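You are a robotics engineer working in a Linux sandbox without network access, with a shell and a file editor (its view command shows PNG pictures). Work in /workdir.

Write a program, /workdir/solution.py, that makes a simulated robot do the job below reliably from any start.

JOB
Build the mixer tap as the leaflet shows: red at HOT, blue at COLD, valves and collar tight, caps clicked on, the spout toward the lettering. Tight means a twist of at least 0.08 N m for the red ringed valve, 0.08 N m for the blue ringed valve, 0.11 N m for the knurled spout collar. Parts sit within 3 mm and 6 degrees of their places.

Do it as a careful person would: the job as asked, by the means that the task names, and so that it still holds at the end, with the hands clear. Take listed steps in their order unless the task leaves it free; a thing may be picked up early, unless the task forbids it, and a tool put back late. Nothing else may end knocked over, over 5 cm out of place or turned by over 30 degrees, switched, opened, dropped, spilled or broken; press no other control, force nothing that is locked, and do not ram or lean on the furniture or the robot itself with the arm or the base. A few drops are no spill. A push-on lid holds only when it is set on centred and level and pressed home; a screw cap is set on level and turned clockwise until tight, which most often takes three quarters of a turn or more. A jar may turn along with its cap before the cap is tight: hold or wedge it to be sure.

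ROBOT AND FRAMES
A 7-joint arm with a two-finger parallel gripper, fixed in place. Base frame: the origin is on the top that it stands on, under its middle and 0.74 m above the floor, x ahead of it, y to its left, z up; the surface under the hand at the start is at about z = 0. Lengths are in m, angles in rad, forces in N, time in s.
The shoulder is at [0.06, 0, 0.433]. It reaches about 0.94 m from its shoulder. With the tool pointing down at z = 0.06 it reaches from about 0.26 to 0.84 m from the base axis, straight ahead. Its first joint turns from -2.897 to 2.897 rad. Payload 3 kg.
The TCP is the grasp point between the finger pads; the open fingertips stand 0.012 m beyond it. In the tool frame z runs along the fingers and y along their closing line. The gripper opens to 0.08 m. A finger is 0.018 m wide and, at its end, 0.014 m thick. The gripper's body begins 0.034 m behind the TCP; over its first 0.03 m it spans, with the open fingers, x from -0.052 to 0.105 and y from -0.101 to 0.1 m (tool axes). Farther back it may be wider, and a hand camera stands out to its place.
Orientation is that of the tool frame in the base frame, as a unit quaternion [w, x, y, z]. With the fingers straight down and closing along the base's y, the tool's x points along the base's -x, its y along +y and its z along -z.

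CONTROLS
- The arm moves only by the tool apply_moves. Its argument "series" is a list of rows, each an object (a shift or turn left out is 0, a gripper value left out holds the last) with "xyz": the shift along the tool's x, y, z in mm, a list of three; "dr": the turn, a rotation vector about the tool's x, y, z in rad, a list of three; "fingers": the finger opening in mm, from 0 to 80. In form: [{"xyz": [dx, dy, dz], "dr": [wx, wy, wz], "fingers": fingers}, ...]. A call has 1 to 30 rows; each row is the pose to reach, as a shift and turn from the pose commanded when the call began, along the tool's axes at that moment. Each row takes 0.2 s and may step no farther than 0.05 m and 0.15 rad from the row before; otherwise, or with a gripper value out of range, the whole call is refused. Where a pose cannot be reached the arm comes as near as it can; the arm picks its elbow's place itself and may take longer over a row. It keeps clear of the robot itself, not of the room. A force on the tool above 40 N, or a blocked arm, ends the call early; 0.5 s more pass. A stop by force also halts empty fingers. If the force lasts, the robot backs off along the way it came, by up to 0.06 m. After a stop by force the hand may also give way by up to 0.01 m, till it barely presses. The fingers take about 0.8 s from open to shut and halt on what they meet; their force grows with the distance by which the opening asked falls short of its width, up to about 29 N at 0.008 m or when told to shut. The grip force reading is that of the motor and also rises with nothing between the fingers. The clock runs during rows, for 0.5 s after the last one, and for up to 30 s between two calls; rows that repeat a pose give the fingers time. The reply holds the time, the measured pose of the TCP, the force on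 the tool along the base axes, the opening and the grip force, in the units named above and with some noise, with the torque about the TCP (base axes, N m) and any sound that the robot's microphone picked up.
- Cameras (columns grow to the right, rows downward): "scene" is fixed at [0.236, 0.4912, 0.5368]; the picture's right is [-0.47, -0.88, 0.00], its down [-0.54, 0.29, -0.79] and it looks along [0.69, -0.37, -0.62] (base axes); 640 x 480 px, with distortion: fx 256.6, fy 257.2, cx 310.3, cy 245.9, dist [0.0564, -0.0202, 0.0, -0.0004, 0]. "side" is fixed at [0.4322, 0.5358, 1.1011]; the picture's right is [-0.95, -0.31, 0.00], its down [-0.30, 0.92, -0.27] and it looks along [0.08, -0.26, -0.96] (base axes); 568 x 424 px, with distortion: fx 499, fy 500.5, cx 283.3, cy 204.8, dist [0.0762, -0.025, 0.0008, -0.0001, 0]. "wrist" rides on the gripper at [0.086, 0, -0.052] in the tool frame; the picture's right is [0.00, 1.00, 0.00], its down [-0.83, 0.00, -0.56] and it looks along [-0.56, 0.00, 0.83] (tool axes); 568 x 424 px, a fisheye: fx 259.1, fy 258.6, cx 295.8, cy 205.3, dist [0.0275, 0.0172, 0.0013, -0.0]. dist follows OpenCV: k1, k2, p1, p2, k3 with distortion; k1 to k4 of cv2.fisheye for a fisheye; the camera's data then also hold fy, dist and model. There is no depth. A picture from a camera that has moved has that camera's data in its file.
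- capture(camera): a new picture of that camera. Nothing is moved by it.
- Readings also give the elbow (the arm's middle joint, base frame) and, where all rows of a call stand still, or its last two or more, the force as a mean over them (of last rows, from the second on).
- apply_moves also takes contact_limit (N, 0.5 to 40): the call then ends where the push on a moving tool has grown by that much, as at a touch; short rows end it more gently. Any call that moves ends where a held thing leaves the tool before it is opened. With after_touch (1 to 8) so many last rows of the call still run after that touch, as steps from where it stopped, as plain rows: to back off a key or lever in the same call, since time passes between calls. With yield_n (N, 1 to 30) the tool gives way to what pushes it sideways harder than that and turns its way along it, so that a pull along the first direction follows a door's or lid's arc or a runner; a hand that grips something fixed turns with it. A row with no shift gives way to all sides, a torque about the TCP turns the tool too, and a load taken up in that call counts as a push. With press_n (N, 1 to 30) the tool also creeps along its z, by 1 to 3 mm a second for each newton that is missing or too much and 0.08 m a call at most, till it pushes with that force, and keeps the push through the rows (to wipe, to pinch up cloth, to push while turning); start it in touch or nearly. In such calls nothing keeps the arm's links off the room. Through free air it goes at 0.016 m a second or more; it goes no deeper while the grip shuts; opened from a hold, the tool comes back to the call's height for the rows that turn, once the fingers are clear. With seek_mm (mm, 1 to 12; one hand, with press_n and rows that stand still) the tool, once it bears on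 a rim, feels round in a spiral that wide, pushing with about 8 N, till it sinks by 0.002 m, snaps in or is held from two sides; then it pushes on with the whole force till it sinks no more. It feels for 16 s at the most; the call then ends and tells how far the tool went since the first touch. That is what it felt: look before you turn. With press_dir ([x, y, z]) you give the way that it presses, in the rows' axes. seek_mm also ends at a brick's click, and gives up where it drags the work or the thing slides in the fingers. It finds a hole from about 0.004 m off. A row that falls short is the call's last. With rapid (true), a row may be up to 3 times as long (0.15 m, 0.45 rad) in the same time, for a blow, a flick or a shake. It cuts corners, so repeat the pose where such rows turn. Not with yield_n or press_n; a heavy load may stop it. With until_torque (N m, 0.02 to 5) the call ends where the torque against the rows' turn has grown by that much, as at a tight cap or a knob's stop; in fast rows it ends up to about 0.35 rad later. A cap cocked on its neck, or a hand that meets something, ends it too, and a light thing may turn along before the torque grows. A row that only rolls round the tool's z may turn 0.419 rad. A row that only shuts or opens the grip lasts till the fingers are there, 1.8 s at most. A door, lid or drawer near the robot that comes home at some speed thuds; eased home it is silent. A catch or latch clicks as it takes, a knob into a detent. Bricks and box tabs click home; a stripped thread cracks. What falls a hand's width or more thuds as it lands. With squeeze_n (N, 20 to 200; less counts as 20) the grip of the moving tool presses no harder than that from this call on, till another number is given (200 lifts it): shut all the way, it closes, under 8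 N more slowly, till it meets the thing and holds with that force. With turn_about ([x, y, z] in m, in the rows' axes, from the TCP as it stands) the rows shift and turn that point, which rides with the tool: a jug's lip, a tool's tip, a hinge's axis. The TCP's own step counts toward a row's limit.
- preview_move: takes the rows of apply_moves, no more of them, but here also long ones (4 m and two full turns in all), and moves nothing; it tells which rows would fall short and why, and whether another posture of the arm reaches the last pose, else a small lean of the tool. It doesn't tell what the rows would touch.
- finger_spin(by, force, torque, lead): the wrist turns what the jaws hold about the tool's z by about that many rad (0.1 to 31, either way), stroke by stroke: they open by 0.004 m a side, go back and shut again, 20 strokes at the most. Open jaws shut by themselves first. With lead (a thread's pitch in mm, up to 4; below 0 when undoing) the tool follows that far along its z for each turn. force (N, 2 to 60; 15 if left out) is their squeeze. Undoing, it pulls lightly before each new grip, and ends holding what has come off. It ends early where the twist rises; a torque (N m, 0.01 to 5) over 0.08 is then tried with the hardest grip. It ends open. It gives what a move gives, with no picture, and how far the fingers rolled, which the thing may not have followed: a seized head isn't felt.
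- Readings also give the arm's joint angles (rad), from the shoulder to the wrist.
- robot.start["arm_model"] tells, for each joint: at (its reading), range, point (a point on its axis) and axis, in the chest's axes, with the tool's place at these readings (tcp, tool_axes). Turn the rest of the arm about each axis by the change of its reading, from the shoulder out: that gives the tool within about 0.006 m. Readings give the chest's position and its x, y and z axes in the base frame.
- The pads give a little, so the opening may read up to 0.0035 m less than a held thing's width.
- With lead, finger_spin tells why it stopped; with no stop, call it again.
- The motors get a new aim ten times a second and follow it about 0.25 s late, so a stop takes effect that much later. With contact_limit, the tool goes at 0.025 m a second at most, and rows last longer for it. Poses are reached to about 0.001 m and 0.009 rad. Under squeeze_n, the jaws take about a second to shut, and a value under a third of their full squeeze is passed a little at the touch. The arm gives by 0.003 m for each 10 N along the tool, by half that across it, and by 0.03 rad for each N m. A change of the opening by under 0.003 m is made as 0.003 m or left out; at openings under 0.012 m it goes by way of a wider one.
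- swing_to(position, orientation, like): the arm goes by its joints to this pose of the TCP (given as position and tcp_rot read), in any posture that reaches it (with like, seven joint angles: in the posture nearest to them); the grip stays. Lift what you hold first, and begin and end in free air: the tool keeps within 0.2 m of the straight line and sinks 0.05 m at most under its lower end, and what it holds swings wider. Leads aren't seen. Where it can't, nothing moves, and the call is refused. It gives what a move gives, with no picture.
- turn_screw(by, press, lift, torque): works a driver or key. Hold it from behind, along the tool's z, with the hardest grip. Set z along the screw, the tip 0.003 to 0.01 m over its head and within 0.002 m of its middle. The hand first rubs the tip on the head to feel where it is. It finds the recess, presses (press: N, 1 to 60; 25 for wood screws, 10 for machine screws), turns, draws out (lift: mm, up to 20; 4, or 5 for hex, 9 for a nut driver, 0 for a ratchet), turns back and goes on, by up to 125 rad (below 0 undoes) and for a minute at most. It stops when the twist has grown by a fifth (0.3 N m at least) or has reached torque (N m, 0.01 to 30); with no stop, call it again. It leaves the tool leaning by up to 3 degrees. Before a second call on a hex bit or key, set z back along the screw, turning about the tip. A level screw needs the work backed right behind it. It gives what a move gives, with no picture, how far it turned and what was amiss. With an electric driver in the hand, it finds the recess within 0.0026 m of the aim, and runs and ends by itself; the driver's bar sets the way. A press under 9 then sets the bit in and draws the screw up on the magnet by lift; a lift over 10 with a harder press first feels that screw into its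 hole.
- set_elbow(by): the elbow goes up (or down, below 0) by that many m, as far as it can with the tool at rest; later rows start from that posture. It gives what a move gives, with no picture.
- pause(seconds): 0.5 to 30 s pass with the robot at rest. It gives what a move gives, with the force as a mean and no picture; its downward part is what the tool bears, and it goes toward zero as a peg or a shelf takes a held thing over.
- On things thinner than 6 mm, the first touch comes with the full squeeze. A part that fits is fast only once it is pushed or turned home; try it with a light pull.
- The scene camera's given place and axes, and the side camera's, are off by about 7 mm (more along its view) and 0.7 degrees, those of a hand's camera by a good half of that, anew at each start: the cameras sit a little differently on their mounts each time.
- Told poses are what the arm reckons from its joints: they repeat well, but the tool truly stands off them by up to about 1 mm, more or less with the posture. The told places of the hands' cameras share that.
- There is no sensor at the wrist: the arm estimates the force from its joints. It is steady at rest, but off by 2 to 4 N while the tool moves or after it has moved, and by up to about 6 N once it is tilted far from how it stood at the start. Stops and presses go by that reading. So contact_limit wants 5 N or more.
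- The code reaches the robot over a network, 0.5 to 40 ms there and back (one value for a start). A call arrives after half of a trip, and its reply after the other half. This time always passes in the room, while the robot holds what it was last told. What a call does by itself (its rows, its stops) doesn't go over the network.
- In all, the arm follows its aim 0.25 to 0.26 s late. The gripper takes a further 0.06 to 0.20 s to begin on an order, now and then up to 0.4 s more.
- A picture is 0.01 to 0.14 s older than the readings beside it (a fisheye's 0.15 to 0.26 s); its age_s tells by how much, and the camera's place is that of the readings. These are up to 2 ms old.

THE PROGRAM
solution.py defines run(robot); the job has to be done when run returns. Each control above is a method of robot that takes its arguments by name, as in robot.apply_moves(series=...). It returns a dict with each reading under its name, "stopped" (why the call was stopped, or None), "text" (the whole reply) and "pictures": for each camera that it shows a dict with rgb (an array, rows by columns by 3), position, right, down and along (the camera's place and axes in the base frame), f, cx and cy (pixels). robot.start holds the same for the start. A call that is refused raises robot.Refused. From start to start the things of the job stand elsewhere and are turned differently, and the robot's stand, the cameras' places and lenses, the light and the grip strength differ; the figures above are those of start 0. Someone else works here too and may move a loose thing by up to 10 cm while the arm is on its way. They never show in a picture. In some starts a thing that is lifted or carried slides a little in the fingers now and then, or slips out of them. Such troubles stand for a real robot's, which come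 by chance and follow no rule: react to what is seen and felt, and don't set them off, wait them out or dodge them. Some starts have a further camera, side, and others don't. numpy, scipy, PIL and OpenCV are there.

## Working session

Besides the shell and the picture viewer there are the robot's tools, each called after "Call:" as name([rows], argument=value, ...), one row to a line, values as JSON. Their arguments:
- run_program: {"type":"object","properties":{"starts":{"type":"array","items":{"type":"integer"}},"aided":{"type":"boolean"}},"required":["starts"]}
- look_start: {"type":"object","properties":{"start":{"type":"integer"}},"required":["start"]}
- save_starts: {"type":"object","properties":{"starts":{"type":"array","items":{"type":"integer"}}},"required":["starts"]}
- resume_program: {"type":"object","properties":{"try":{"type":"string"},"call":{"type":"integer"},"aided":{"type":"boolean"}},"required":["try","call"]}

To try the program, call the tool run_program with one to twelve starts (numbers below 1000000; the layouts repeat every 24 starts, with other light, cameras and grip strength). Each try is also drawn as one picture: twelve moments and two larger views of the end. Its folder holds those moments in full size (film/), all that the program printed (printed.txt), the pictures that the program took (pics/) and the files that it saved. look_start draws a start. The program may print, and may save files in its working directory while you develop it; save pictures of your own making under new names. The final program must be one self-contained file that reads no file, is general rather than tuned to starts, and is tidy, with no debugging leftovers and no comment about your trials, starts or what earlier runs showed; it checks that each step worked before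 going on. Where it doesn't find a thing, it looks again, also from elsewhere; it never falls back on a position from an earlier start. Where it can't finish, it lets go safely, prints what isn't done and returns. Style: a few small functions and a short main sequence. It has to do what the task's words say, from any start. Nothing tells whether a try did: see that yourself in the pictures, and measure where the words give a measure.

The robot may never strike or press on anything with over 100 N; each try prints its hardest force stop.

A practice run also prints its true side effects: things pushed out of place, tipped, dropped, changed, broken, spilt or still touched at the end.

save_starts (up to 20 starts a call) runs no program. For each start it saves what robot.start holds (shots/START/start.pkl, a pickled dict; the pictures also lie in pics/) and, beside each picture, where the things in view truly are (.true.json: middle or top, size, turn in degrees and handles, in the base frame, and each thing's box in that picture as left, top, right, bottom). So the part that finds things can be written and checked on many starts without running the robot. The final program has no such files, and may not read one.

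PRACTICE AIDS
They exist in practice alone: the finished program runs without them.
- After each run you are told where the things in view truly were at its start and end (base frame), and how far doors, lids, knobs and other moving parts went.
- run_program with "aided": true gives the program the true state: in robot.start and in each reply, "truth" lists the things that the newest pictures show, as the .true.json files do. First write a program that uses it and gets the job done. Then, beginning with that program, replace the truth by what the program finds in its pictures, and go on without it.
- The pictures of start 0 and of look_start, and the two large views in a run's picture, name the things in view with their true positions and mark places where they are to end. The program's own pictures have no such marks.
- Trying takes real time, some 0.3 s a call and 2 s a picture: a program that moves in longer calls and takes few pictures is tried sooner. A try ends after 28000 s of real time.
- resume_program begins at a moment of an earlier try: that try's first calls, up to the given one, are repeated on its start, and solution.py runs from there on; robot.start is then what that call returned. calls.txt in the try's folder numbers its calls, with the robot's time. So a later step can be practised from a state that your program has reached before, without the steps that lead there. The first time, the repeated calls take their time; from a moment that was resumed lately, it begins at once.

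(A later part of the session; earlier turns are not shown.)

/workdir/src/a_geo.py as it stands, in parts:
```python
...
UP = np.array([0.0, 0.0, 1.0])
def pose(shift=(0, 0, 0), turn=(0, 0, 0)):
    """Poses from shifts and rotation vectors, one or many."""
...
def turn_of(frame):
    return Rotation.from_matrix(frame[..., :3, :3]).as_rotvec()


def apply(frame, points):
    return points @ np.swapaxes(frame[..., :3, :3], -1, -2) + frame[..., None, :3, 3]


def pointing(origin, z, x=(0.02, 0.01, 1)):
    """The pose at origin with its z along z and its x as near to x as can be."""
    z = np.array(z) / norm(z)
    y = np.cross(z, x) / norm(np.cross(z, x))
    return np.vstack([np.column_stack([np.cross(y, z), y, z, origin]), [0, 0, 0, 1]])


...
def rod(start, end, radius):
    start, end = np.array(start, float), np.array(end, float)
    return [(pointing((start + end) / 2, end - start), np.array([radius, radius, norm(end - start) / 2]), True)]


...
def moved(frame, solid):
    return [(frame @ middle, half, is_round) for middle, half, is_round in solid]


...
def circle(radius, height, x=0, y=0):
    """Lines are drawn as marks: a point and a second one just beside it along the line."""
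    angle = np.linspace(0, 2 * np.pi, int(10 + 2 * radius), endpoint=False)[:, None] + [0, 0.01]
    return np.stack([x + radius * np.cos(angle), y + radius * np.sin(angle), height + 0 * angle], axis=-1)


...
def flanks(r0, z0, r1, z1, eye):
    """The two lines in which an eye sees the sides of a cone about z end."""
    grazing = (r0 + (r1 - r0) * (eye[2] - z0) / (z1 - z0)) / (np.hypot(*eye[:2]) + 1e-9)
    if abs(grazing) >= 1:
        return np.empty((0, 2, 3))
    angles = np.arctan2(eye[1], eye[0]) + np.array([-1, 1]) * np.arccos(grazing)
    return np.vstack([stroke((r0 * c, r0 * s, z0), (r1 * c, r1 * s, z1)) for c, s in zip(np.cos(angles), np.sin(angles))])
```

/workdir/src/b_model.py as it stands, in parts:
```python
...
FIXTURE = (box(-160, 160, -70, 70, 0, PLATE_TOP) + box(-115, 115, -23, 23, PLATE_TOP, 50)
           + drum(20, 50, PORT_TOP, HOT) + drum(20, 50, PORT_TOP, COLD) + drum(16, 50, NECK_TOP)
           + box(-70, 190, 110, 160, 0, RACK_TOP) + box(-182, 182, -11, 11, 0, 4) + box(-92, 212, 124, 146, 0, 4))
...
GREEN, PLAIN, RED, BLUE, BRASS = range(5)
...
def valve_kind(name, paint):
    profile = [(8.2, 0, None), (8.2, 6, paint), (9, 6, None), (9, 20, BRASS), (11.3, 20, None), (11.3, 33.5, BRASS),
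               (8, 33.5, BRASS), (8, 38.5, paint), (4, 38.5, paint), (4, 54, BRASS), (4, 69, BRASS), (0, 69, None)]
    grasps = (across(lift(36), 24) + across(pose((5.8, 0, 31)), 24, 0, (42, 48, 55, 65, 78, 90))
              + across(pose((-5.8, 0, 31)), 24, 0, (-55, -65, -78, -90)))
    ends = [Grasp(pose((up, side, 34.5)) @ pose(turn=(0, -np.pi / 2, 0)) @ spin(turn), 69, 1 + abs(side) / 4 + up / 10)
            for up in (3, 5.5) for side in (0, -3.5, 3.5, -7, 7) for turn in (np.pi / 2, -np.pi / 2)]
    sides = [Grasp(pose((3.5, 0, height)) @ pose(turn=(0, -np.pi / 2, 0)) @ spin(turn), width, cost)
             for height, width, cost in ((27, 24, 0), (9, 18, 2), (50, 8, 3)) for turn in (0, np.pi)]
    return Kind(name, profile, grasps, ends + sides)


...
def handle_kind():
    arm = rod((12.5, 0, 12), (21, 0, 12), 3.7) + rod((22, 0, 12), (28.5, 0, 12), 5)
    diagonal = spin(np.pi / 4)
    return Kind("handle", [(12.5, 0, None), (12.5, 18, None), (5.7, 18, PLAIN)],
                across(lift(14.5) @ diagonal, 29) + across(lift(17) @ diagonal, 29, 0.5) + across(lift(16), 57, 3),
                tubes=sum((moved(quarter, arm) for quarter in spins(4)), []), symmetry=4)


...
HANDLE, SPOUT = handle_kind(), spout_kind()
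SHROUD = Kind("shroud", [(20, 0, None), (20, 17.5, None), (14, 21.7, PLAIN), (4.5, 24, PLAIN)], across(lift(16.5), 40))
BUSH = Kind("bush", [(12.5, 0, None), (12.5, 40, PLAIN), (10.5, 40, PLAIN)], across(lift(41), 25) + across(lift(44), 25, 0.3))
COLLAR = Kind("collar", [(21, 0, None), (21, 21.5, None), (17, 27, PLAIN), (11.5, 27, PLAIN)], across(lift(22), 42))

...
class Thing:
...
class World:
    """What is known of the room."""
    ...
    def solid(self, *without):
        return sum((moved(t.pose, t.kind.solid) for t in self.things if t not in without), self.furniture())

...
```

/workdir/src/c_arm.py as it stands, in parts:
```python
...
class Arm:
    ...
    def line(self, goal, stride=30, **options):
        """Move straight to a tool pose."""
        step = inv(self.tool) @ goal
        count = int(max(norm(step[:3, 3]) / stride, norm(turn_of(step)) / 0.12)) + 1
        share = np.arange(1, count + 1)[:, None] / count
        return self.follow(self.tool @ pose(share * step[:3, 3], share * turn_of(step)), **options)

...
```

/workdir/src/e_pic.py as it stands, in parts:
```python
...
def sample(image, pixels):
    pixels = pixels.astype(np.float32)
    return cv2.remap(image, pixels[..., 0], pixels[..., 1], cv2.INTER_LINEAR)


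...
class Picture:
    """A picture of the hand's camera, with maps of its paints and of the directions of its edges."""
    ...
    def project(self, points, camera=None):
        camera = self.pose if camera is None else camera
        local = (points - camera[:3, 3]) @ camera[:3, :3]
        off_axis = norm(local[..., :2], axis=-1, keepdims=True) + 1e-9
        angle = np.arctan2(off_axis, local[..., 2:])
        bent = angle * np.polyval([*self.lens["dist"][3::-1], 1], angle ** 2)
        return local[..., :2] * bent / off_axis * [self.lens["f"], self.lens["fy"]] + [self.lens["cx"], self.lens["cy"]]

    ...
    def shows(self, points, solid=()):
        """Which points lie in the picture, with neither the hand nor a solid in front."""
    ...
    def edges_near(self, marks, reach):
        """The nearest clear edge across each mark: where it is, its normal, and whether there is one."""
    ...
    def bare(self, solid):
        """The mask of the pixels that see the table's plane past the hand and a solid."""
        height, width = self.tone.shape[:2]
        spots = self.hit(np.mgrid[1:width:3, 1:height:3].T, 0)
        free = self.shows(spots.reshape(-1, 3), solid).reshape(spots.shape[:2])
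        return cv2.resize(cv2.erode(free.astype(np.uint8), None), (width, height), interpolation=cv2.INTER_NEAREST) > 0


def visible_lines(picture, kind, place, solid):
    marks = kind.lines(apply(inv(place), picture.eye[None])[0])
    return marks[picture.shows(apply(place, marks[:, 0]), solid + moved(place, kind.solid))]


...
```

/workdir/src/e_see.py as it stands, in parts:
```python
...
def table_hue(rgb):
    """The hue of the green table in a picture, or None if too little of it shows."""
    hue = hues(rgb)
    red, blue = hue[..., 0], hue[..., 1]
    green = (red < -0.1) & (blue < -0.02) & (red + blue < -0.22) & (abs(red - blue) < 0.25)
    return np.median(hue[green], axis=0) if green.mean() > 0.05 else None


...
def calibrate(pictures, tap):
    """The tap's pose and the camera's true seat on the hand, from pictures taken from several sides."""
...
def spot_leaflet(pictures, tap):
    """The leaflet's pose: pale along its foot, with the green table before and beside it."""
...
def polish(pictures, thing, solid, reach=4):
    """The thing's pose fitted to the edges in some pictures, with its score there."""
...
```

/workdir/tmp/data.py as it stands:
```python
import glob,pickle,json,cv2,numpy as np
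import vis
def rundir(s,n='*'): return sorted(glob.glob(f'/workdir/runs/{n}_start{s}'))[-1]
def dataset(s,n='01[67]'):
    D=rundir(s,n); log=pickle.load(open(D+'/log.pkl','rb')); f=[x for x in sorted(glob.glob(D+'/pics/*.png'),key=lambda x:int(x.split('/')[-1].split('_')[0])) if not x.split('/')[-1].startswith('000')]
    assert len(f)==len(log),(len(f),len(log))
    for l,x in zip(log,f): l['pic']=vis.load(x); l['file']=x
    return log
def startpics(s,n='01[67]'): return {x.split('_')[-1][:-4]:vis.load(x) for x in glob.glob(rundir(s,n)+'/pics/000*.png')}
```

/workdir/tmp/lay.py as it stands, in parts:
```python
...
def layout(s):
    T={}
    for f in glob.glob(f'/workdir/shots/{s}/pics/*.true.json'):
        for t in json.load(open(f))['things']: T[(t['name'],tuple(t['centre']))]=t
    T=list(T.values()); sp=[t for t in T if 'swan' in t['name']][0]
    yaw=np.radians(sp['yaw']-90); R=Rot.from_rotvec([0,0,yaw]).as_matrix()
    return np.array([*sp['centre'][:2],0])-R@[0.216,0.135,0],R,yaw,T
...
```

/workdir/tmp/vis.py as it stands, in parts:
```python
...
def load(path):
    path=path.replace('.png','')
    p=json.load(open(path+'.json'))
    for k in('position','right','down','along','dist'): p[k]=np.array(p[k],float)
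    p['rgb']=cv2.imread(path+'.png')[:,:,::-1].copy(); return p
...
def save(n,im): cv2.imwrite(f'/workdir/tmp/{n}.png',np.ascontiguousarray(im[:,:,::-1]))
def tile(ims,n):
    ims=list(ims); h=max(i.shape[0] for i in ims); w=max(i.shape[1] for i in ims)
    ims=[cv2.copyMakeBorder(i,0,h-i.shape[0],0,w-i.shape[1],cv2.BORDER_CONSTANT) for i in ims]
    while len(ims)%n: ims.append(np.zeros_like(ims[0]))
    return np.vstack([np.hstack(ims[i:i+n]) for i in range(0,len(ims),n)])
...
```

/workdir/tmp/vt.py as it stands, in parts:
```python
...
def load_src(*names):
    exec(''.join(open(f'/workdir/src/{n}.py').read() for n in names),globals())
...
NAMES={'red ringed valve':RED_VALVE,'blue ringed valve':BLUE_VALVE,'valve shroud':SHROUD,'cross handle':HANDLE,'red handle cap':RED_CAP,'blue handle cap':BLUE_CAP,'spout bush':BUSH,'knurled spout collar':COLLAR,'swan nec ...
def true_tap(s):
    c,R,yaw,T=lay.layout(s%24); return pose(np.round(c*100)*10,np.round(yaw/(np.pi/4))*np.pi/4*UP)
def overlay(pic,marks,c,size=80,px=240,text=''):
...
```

```bash
cd /workdir
cd tmp && cat > mklay.py <<'EOF'
from vt import *
import vt; vt.load_src('e_see'); from vt import *
M=pickle.load(open('mounts.pkl','rb')); out={}
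def pose_of(t):
    p=np.array(t['centre'])*1000; a=np.radians(t['yaw']); k=NAMES.get(t['name'])
    if k is SPOUT: return pose([*p[:2],t['foot_top_z'][0]*1000],(a-np.pi/2)*UP)@pose((-56,0,0))
    if t['tilt']>30:
        u=np.radians(t['tilt']); d=np.array([np.sin(a)*np.sin(u),-np.cos(a)*np.sin(u),np.cos(u)]); return pointing(p-k.height/2*d,d,UP)
    return pose([*p[:2],t['foot_top_z'][0]*1000],a*UP)
for s in range(24):
    c,R,yaw,T=lay.layout(s); tap=true_tap(s); leaf=None
    try:
        A=data.dataset(s+24)
        for l in A:
            for t in l['truth']:
                if t['name']=='leaflet': leaf=pose([t['centre'][0]*1000,t['centre'][1]*1000,0],np.radians(t['yaw'])*UP)@pose((0,-96,0))
        if leaf is None:
            tp,m,g=M[s+24]; P=[Picture(l['pic'],m,g,80) for l in A if l['cam']=='wrist'][:10]
            for p in P: p.open=p.bare(moved(tp,FIXTURE))
            leaf=spot_leaflet(P,tp)
    except Exception as e: print(s,e)
    out[s]=(tap,leaf,[(NAMES[t['name']].name,pose_of(t)) for t in T if t['name']!='leaflet'])
    q=inv(tap)@leaf if leaf is not None else np.eye(4)
    print(s,'robot',np.round(inv(tap)[:2,3]),'leaf',np.round(q[:2,3]),round(np.degrees(turn_of(q)[2])),[(n[0],*np.round(apply(inv(tap)@p,np.array([[0,0,0.],[0,0,69]]))[:,:2]).astype(int).tolist()) for n,p in out[s][2] if 'valve' in n])
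pickle.dump(out,open('layouts.pkl','wb'))
EOF
python3 mklay.py
```

```text
0 robot [ 552. -269.] leaf [-72. 232.] -4 [('r', [-74, 186], [-7, 172]), ('b', [-12, 91], [56, 97])]
1 robot [-502.   78.] leaf [-62. 216.] 6 [('r', [85, 90], [18, 75]), ('b', [144, 100], [81, 71])]
2 robot [ 552. -325.] leaf [-15. 227.] 4 [('r', [107, 178], [55, 223]), ('b', [42, 76], [111, 82])]
3 robot [ 450. -270.] leaf [-184.  239.] 2 [('r', [-74, 79], [-116, 135]), ('b', [68, 174], [0, 178])]
4 robot [-600. -220.] leaf [-87. 231.] -1 [('r', [-111, 171], [-49, 203]), ('b', [129, 167], [67, 197])]
5 robot [-500. -220.] leaf [-167.  241.] -4 [('r', [-69, 177], [-1, 181]), ('b', [66, 90], [-4, 90])]
6 robot [ 453. -269.] leaf [-57. 245.] -2 [('r', [-66, 78], [-107, 134]), ('b', [8, 101], [74, 80])]
7 robot [ 502. -318.] leaf [-108.  240.] -3 [('r', [-38, 137], [-38, 137]), ('b', [49, 175], [-17, 197])]
8 robot [-400. -320.] leaf [-76. 237.] -4 [('r', [-42, 180], [22, 204]), ('b', [71, 215], [13, 177])]
9 robot [ 502. -318.] leaf [-82. 252.] -1 [('r', [-86, 208], [-27, 174]), ('b', [67, 178], [5, 208])]
10 robot [-600. -120.] leaf [-132.  234.] -1 [('r', [-13, 207], [43, 167]), ('b', [30, 135], [30, 135])]
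11 robot [ 300. -320.] leaf [-134.  244.] 4 [('r', [-1, 204], [-61, 170]), ('b', [40, 193], [-24, 169])]
12 robot [-350. -170.] leaf [-71. 244.] 1 [('r', [-27, 79], [37, 105]), ('b', [44, 91], [44, 91])]
13 robot [ 403. -318.] leaf [-35. 240.] 3 [('r', [6, 239], [-11, 172]), ('b', [95, 180], [32, 208])]
14 robot [-552.  -71.] leaf [-173.  241.] -1 [('r', [-81, 90], [-12, 83]), ('b', [68, 184], [136, 175])]
15 robot [ 544. -219.] leaf [-153.  226.] 2 [('r', [-52, 174], [16, 184]), ('b', [24, 136], [24, 136])]
16 robot [-450. -270.] leaf [-170.  236.] 3 [('r', [-8, 170], [-74, 190]), ('b', [78, 237], [24, 195])]
17 robot [-500. -320.] leaf [-187.  212.] 11 [('r', [-40, 135], [-40, 135]), ('b', [38, 198], [34, 266])]
18 robot [ 500. -320.] leaf [-158.  230.] 1 [('r', [24, 83], [-44, 85]), ('b', [17, 125], [35, 71])]
19 robot [ 400. -320.] leaf [-178.  210.] 14 [('r', [-34, 83], [34, 87]), ('b', [123, 172], [57, 194])]
20 robot [-400. -320.] leaf [-25. 199.] -6 [('r', [-74, 86], [-6, 82]), ('b', [60, 93], [-8, 95])]
21 robot [ 552. -269.] leaf [-76. 231.] 2 [('r', [-9, 182], [-78, 183]), ('b', [80, 86], [11, 86])]
22 robot [ 445. -318.] leaf [-89. 221.] 0 [('r', [-69, 102], [-3, 81]), ('b', [77, 177], [8, 185])]
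23 robot [-550. -270.] leaf [-72. 219.] -4 [('r', [-94, 193], [-26, 197]), ('b', [56, 175], [-12, 175])]
```

```bash
cd /workdir/tmp && cat > t3.py <<'EOF'
from vt import *
import vt; vt.load_src('e_see'); from vt import *
M=pickle.load(open('mounts.pkl','rb'))
def pose_of(t):
    p=np.array(t['centre'])*1000; a=np.radians(t['yaw']); k=NAMES.get(t['name'])
    if k is SPOUT: return pose([*p[:2],t['foot_top_z'][0]*1000+1],(a-np.pi/2)*UP)@pose((-56,0,0))
    if t['tilt']>30:
        u=np.radians(t['tilt']); d=np.array([np.sin(a)*np.sin(u),-np.cos(a)*np.sin(u),np.cos(u)]); return pointing(p-k.height/2*d,d,UP)
    return pose([*p[:2],t['foot_top_z'][0]*1000],a*UP)
def closeups(s):
    A=data.dataset(s); tap,m,g=M[s]
    for l in A[12:]:
        p=Picture(l['pic'],m,g,80); w=World(); w.tap=tap
        w.things=[Thing(NAMES[t['name']],pose_of(t)) for t in l['truth'] if t['name'] in NAMES]
        if not w.things: continue
        t=min(w.things,key=lambda t:norm(t.middle-p.eye))
        yield p,w,t
if __name__=='__main__':
  ims={}
  for s in map(int,sys.argv[1:]):
    for p,w,t in closeups(s):
        sol=w.solid(t); f=polish([p],t,sol); e=(f.middle-t.middle)
        if t.kind is SPOUT: continue
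        ims.setdefault(t.kind.name.split()[-1],[]).append((overlay(p,np.empty((0,2,3)),f.middle,75 if t.kind in VALVES or t.kind is HANDLE else 55,230,f'{s} {f.score:.2f} {e[0]:.1f} {e[1]:.1f}'),overlay(p,apply(f.pose,visible_lines(p,f.kind,f.pose,sol)),f.middle,75 if t.kind in VALVES or t.kind is HANDLE else 55,230)))
  vis.save('a',vis.tile([i for k in ims for pair in (ims[k]*4)[:4] for i in pair],8))
EOF
python3 t3.py 26 31 38 43
```

```text
(no output)
```

View /workdir/tmp/a.png

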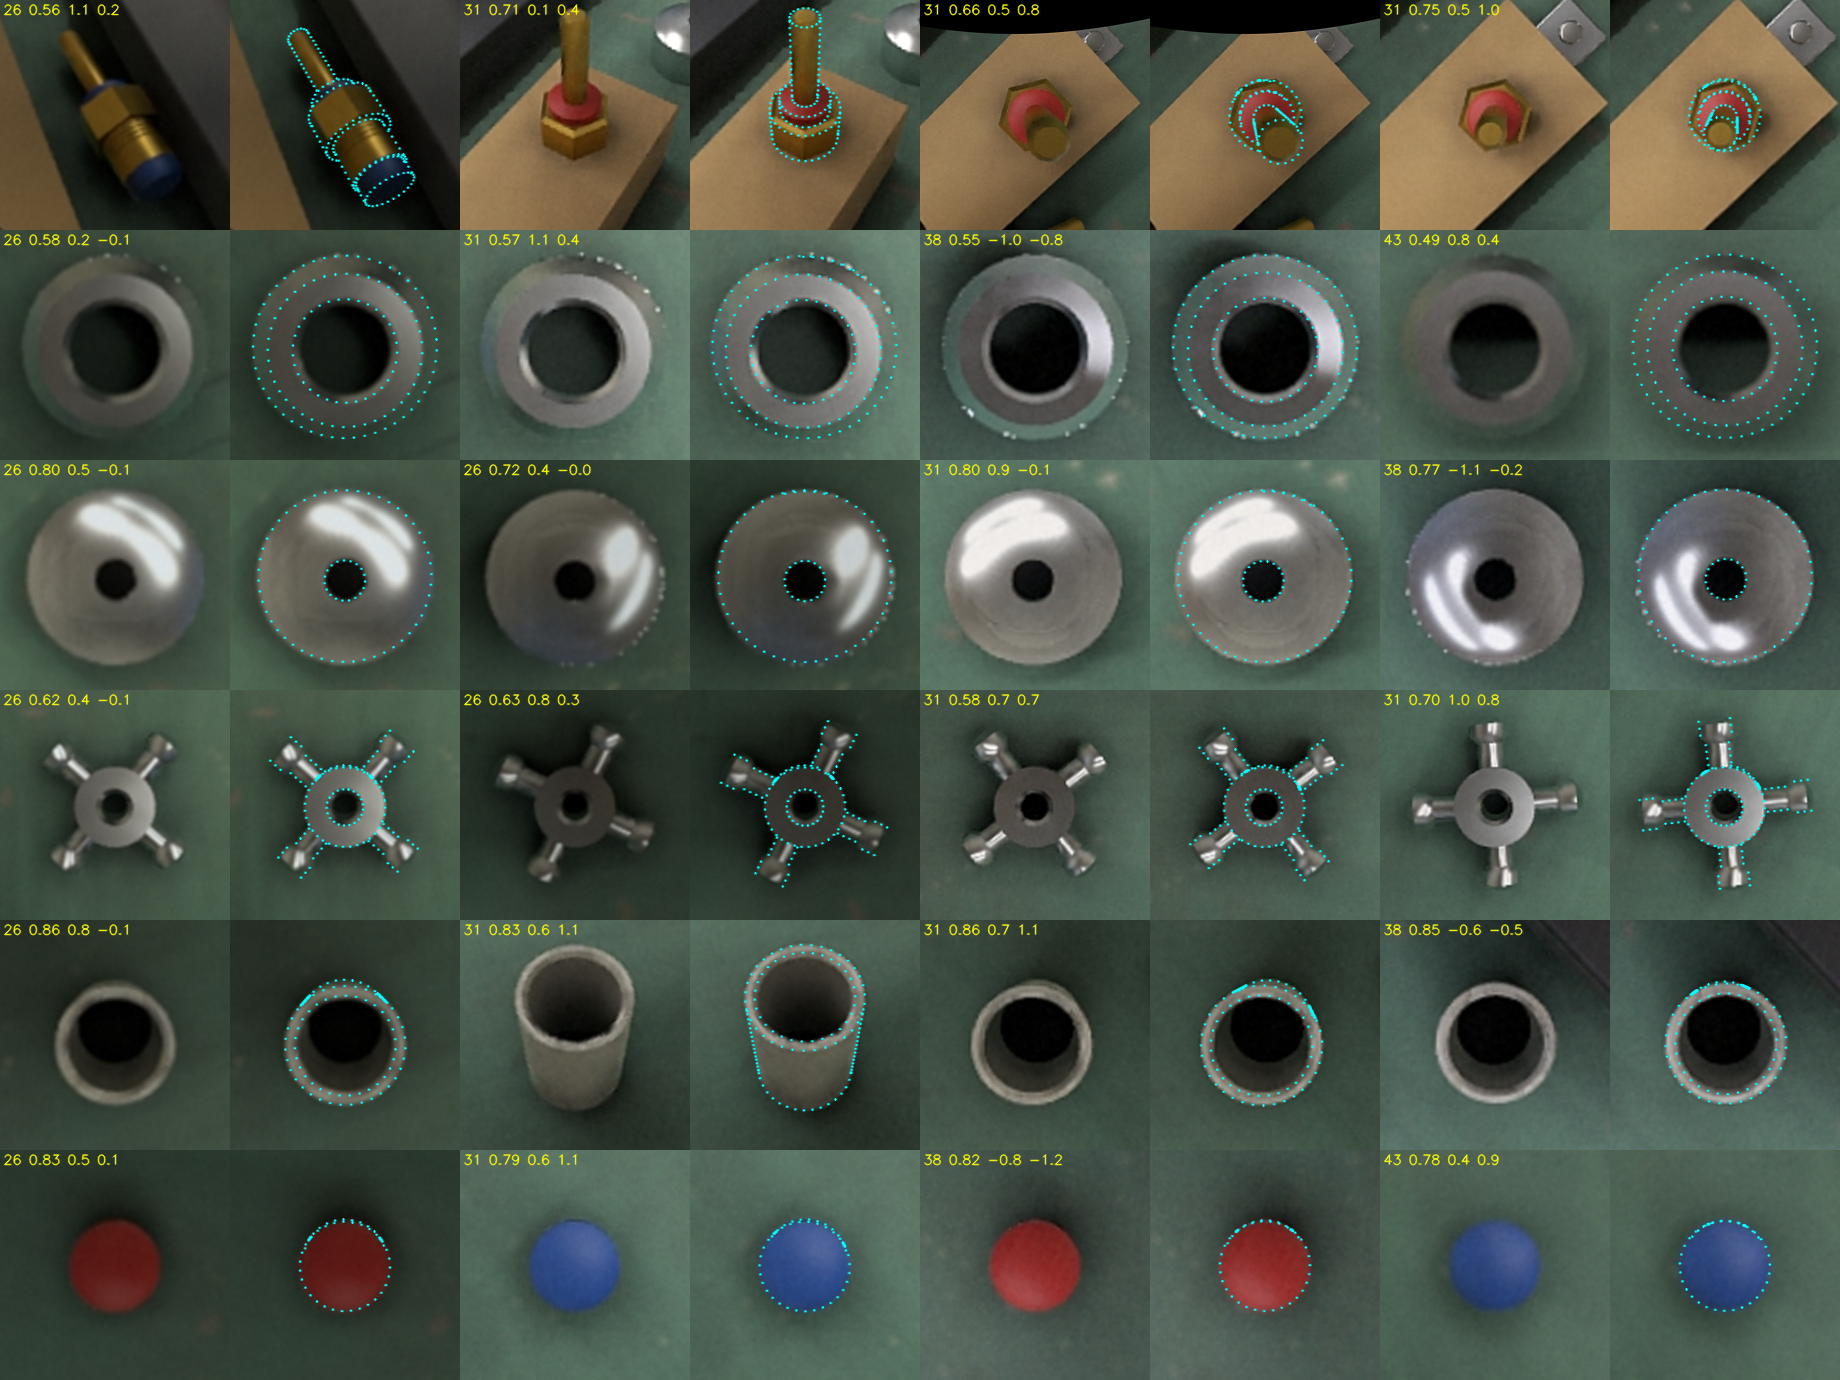

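```bash
cd /workdir/tmp && cat > t4.py <<'EOF'
from t3 import *
from collections import defaultdict
acc=defaultdict(list); big={}
for s in range(24,48):
    if s==36: continue
    for p,w,t in closeups(s):
        if t.kind is SPOUT: continue
        sol=w.solid(t); f=polish([p],t,sol); k=f.kind; name=k.name.split()[-1]
        if f.score<.4: continue
        eye=apply(inv(f.pose),p.eye[None])[0]; own=sol+moved(f.pose,k.solid)
        groups=[(('ring',r,z),circle(r,z)) for r,z,_ in k.profile if r>0]+[(('flank',r0,z0,z1),flanks(r0,z0,r1,z1,eye)) for r0,z0,r1,z1,_ in k.bands if z1>z0+1]
        for key,m in groups:
            if len(m)==0: continue
            m=m[p.shows(apply(f.pose,m[:,0]),own)]
            if len(m)<3: continue
            found,n,ok=p.edges_near(apply(f.pose,m),2.5); q=m[:,0]; px=p.project(apply(f.pose,q))
            rad=q*[1,1,0]/norm(q[:,:2],axis=1,keepdims=True)
            J=np.stack([((p.project(apply(f.pose,q+d))-px)*n).sum(1) for d in(rad,UP)],1)
            acc[name,key].append(np.column_stack([J,((found-px)*n).sum(1),ok]))
        if k in VALVES and abs(f.pose[2,2])<.1 or k is HANDLE:
            ex=f.pose[:3,2] if k in VALVES else f.pose[:3,0]; c=apply(f.pose,np.array([[0,0,34.5 if k in VALVES else 12]]))[0]; v=p.eye-c; v/=norm(v)
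            if abs(v@ex)<.2 and (k in VALVES or v[2]>.95):
                ey=np.cross(ex,v); ey/=norm(ey); g=np.mgrid[-40:40:.08,-15:15:.08].T; im=sample(p.lens['rgb'],p.project(c+g[...,:1]*ex+g[...,1:]*ey)).astype(float)
                big.setdefault(k.name,[]).append(im/np.percentile(im,98)*230)
for key in acc:
    A=np.vstack(acc[key]); n=len(A); A=A[A[:,3]>0]; x=np.zeros(2)
    for _ in range(10):
        w=1/(1+((A[:,2]-A[:,:2]@x)/.5)**2); x=np.linalg.solve(A[:,:2].T*w@A[:,:2]+np.diag([1,30 if key[1][0]=='ring' else 1e9]),A[:,:2].T*w@A[:,2])
    print(key,n,f'clear {len(A)/n:.2f} inl {np.mean(abs(A[:,2]-A[:,:2]@x)<.5):.2f} dr {x[0]:.2f} dz {x[1]:.2f}')
ims=[]
for k in big:
    im=np.clip(np.mean(big[k],0),0,255).astype(np.uint8); print(k,len(big[k]))
    for x in range(-40,41,5): cv2.line(im,(int((x+40)/.08),0),(int((x+40)/.08),14 if x%10 else 28),(255,255,0))
    for y in range(-15,16,5): cv2.line(im,(0,int((y+15)/.08)),(20,int((y+15)/.08)),(255,255,0))
    ims.append(im)
vis.save('a',vis.tile(ims,1))
EOF
python3 t4.py
```

```text
('valve', ('ring', 8.2, 0)) 868 clear 0.69 inl 0.70 dr -0.86 dz 0.19
('valve', ('ring', 8.2, 6)) 521 clear 0.95 inl 0.83 dr 0.42 dz 0.09
('valve', ('ring', 9, 6)) 836 clear 0.92 inl 0.77 dr -0.17 dz 0.09
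('valve', ('ring', 9, 20)) 513 clear 0.82 inl 0.64 dr 0.11 dz 0.01
('valve', ('ring', 11.3, 20)) 1208 clear 0.85 inl 0.58 dr -0.27 dz 0.08
('valve', ('ring', 11.3, 33.5)) 1431 clear 0.72 inl 0.40 dr -0.28 dz -0.32
('valve', ('ring', 8, 33.5)) 694 clear 0.80 inl 0.30 dr 0.18 dz 0.03
('valve', ('ring', 8, 38.5)) 1208 clear 0.76 inl 0.43 dr 0.21 dz -0.37
('valve', ('ring', 4, 38.5)) 487 clear 0.88 inl 0.71 dr -0.16 dz -0.13
('valve', ('ring', 4, 54)) 720 clear 0.53 inl 0.48 dr 0.04 dz -0.07
('valve', ('ring', 4, 69)) 805 clear 0.67 inl 0.45 dr -0.35 dz -0.27
('valve', ('flank', 8.2, 0, 6)) 279 clear 0.86 inl 0.47 dr 0.26 dz -0.00
('valve', ('flank', 9, 6, 20)) 573 clear 0.92 inl 0.78 dr 0.01 dz -0.00
('valve', ('flank', 11.3, 20, 33.5)) 738 clear 0.79 inl 0.40 dr -0.00 dz 0.00
('valve', ('flank', 8, 33.5, 38.5)) 326 clear 0.83 inl 0.60 dr 0.28 dz 0.00
('valve', ('flank', 4, 38.5, 54)) 852 clear 0.70 inl 0.82 dr -0.07 dz -0.00
('valve', ('flank', 4, 54, 69)) 857 clear 0.73 inl 0.78 dr -0.05 dz -0.00
('collar', ('ring', 21, 21.5)) 1027 clear 0.78 inl 0.76 dr 0.18 dz 0.34
('collar', ('ring', 17, 27)) 869 clear 0.80 inl 0.95 dr -0.00 dz -0.05
('collar', ('ring', 11.5, 27)) 660 clear 0.52 inl 0.66 dr 0.10 dz 0.16
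('handle', ('ring', 12.5, 0)) 407 clear 0.94 inl 0.61 dr -0.09 dz 0.06
('handle', ('ring', 12.5, 18)) 1575 clear 0.96 inl 0.88 dr 0.07 dz -0.01
('handle', ('ring', 5.7, 18)) 945 clear 0.60 inl 0.68 dr -0.05 dz 0.11
('bush', ('ring', 12.5, 0)) 250 clear 0.89 inl 0.76 dr -0.09 dz -0.02
('bush', ('ring', 12.5, 40)) 875 clear 0.98 inl 0.96 dr 0.03 dz -0.12
('bush', ('ring', 10.5, 40)) 775 clear 0.82 inl 0.73 dr -0.49 dz -0.39
('bush', ('flank', 12.5, 0, 40)) 646 clear 0.99 inl 0.95 dr -0.02 dz -0.00
('shroud', ('ring', 20, 17.5)) 2183 clear 0.84 inl 0.67 dr 0.16 dz 0.99
('shroud', ('ring', 14, 21.7)) 1661 clear 0.37 inl 0.34 dr -0.21 dz -0.02
('shroud', ('ring', 4.5, 24)) 836 clear 0.95 inl 0.74 dr 0.00 dz -0.09
('cap', ('ring', 10.5, 0)) 324 clear 0.96 inl 0.71 dr -0.03 dz 0.08
('cap', ('ring', 10.5, 11.5)) 899 clear 1.00 inl 0.99 dr 0.05 dz -0.00
('cap', ('ring', 6, 13.5)) 638 clear 0.04 inl 0.22 dr -0.05 dz 0.00
('cap', ('flank', 10.5, 0, 11.5)) 240 clear 1.00 inl 1.00 dr 0.04 dz -0.00
('collar', ('ring', 21, 0)) 108 clear 0.88 inl 0.71 dr 0.16 dz -0.04
('handle', ('flank', 12.5, 0, 18)) 576 clear 0.96 inl 0.92 dr 0.05 dz -0.00
('shroud', ('ring', 20, 0)) 179 clear 0.77 inl 0.63 dr 0.08 dz -0.03
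('shroud', ('flank', 20, 0, 17.5)) 160 clear 0.92 inl 0.85 dr 0.02 dz 0.00
('collar', ('flank', 21, 0, 21.5)) 88 clear 0.84 inl 0.47 dr -0.01 dz 0.00
('collar', ('flank', 21, 21.5, 27)) 3 clear 1.00 inl 1.00 dr -0.15 dz -0.00
red valve 19
blue valve 10
handle 45
```

View /workdir/tmp/a.png

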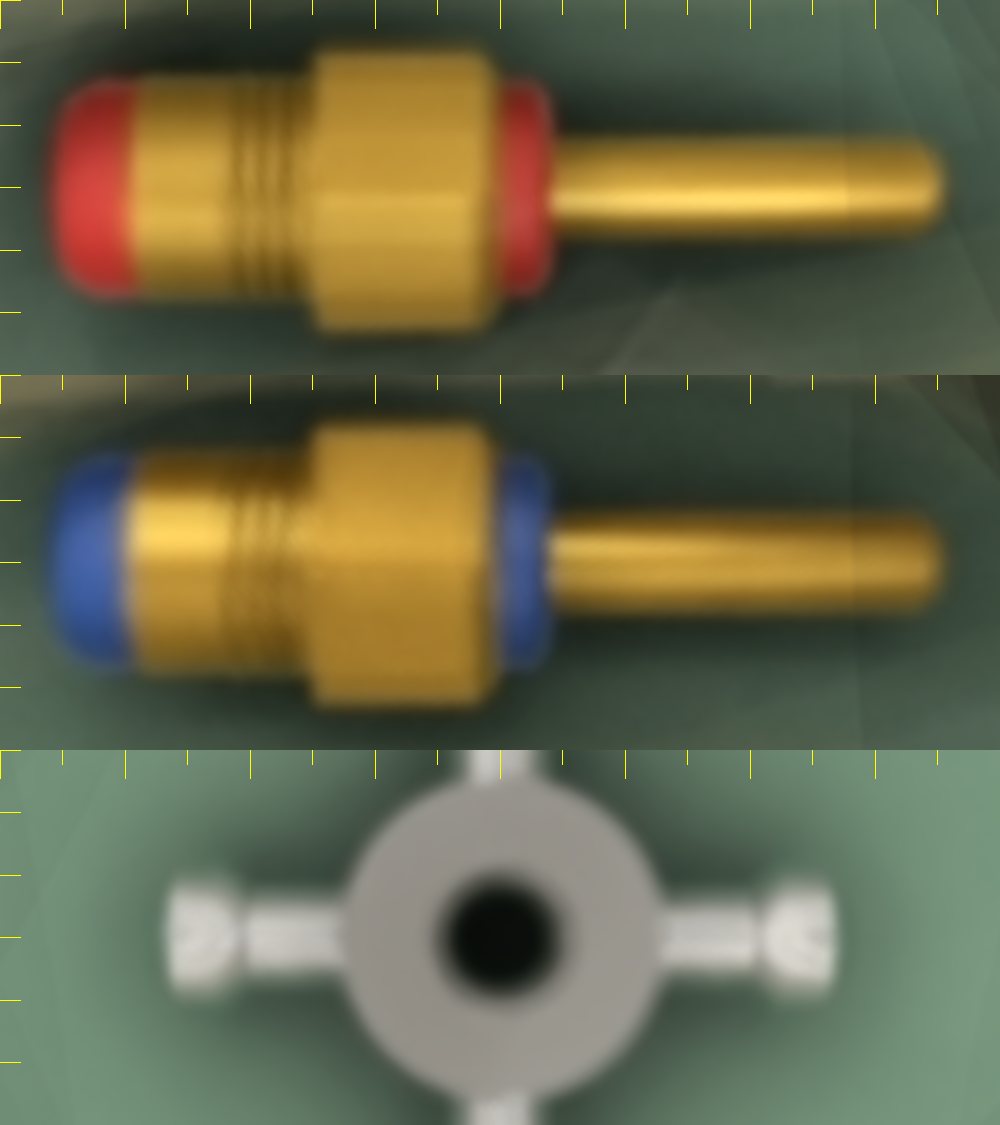

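```bash
cd /workdir && python3 - <<'EOF'
import re
p='src/b_model.py'; s=open(p).read()
s=s.replace("""    profile = [(8.2, 0, None), (8.2, 6, paint), (9, 6, None), (9, 20, BRASS), (11.3, 20, None), (11.3, 33.5, BRASS),
               (8, 33.5, BRASS), (8, 38.5, paint), (4, 38.5, paint), (4, 54, BRASS), (4, 69, BRASS), (0, 69, None)]""",
"""    profile = [(7.2, 0, None), (8.7, 2, None), (8.7, 6, paint), (9, 6, None), (9, 20, BRASS), (11.3, 20, None),
               (11.3, 33.5, BRASS), (8.3, 33.5, BRASS), (8.3, 38.2, paint), (4, 38.2, paint), (4, 54, BRASS),
               (3.7, 68.8, BRASS), (0, 68.8, None)]""")
s=s.replace("rod((12.5, 0, 12), (21, 0, 12), 3.7) + rod((22, 0, 12), (28.5, 0, 12), 5)","rod((12.5, 0, 12), (21, 0, 12), 3) + rod((21, 0, 12), (26.7, 0, 12), 4.5)")
s=s.replace("(20, 17.5, None), (14, 21.7, PLAIN)","(20, 18.2, None), (14, 21.8, PLAIN)")
s=s.replace("(10.5, 40, PLAIN)]","(10.1, 40, PLAIN)]")
s=s.replace("(21, 0, None), (21, 21.5, None)","(21.1, 0, None), (21.1, 21.8, None)")
open(p,'w').write(s)
EOF
cd tmp && cat > t5.py <<'EOF'
from t3 import *
def mount_for(s,n):
    D=data.dataset(s,n); tap=true_tap(s); g=table_hue(D[0]['pic']['rgb']); P=[Picture(l['pic'],np.eye(4),g,80) for l in D[:7] if l['cam']=='wrist']
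    return D,g,calibrate(P,tap)
D,g,(tap,m)=mount_for(14,'018'); print(np.round(m[:3,3],1),np.round(np.degrees(turn_of(m)),2))
L=[l for l in D if 'in_hand' in l['tag']]
print(len(L))
ims=[]
for i in (0,1,3,4,6,14,15,20,21,23,24,27,29,30,32,33,34,36):
    l=L[i]; im=l['pic']['rgb'][60:380,130:450].copy(); cv2.putText(im,str(i),(3,14),0,.5,(255,255,0)); ims.append(im)
vis.save('a',vis.tile(ims,6))
EOF
python3 t5.py
```

```text
[ 0.6  1.9 -7.1] [-0.35 -0.01  0.18]
40
```

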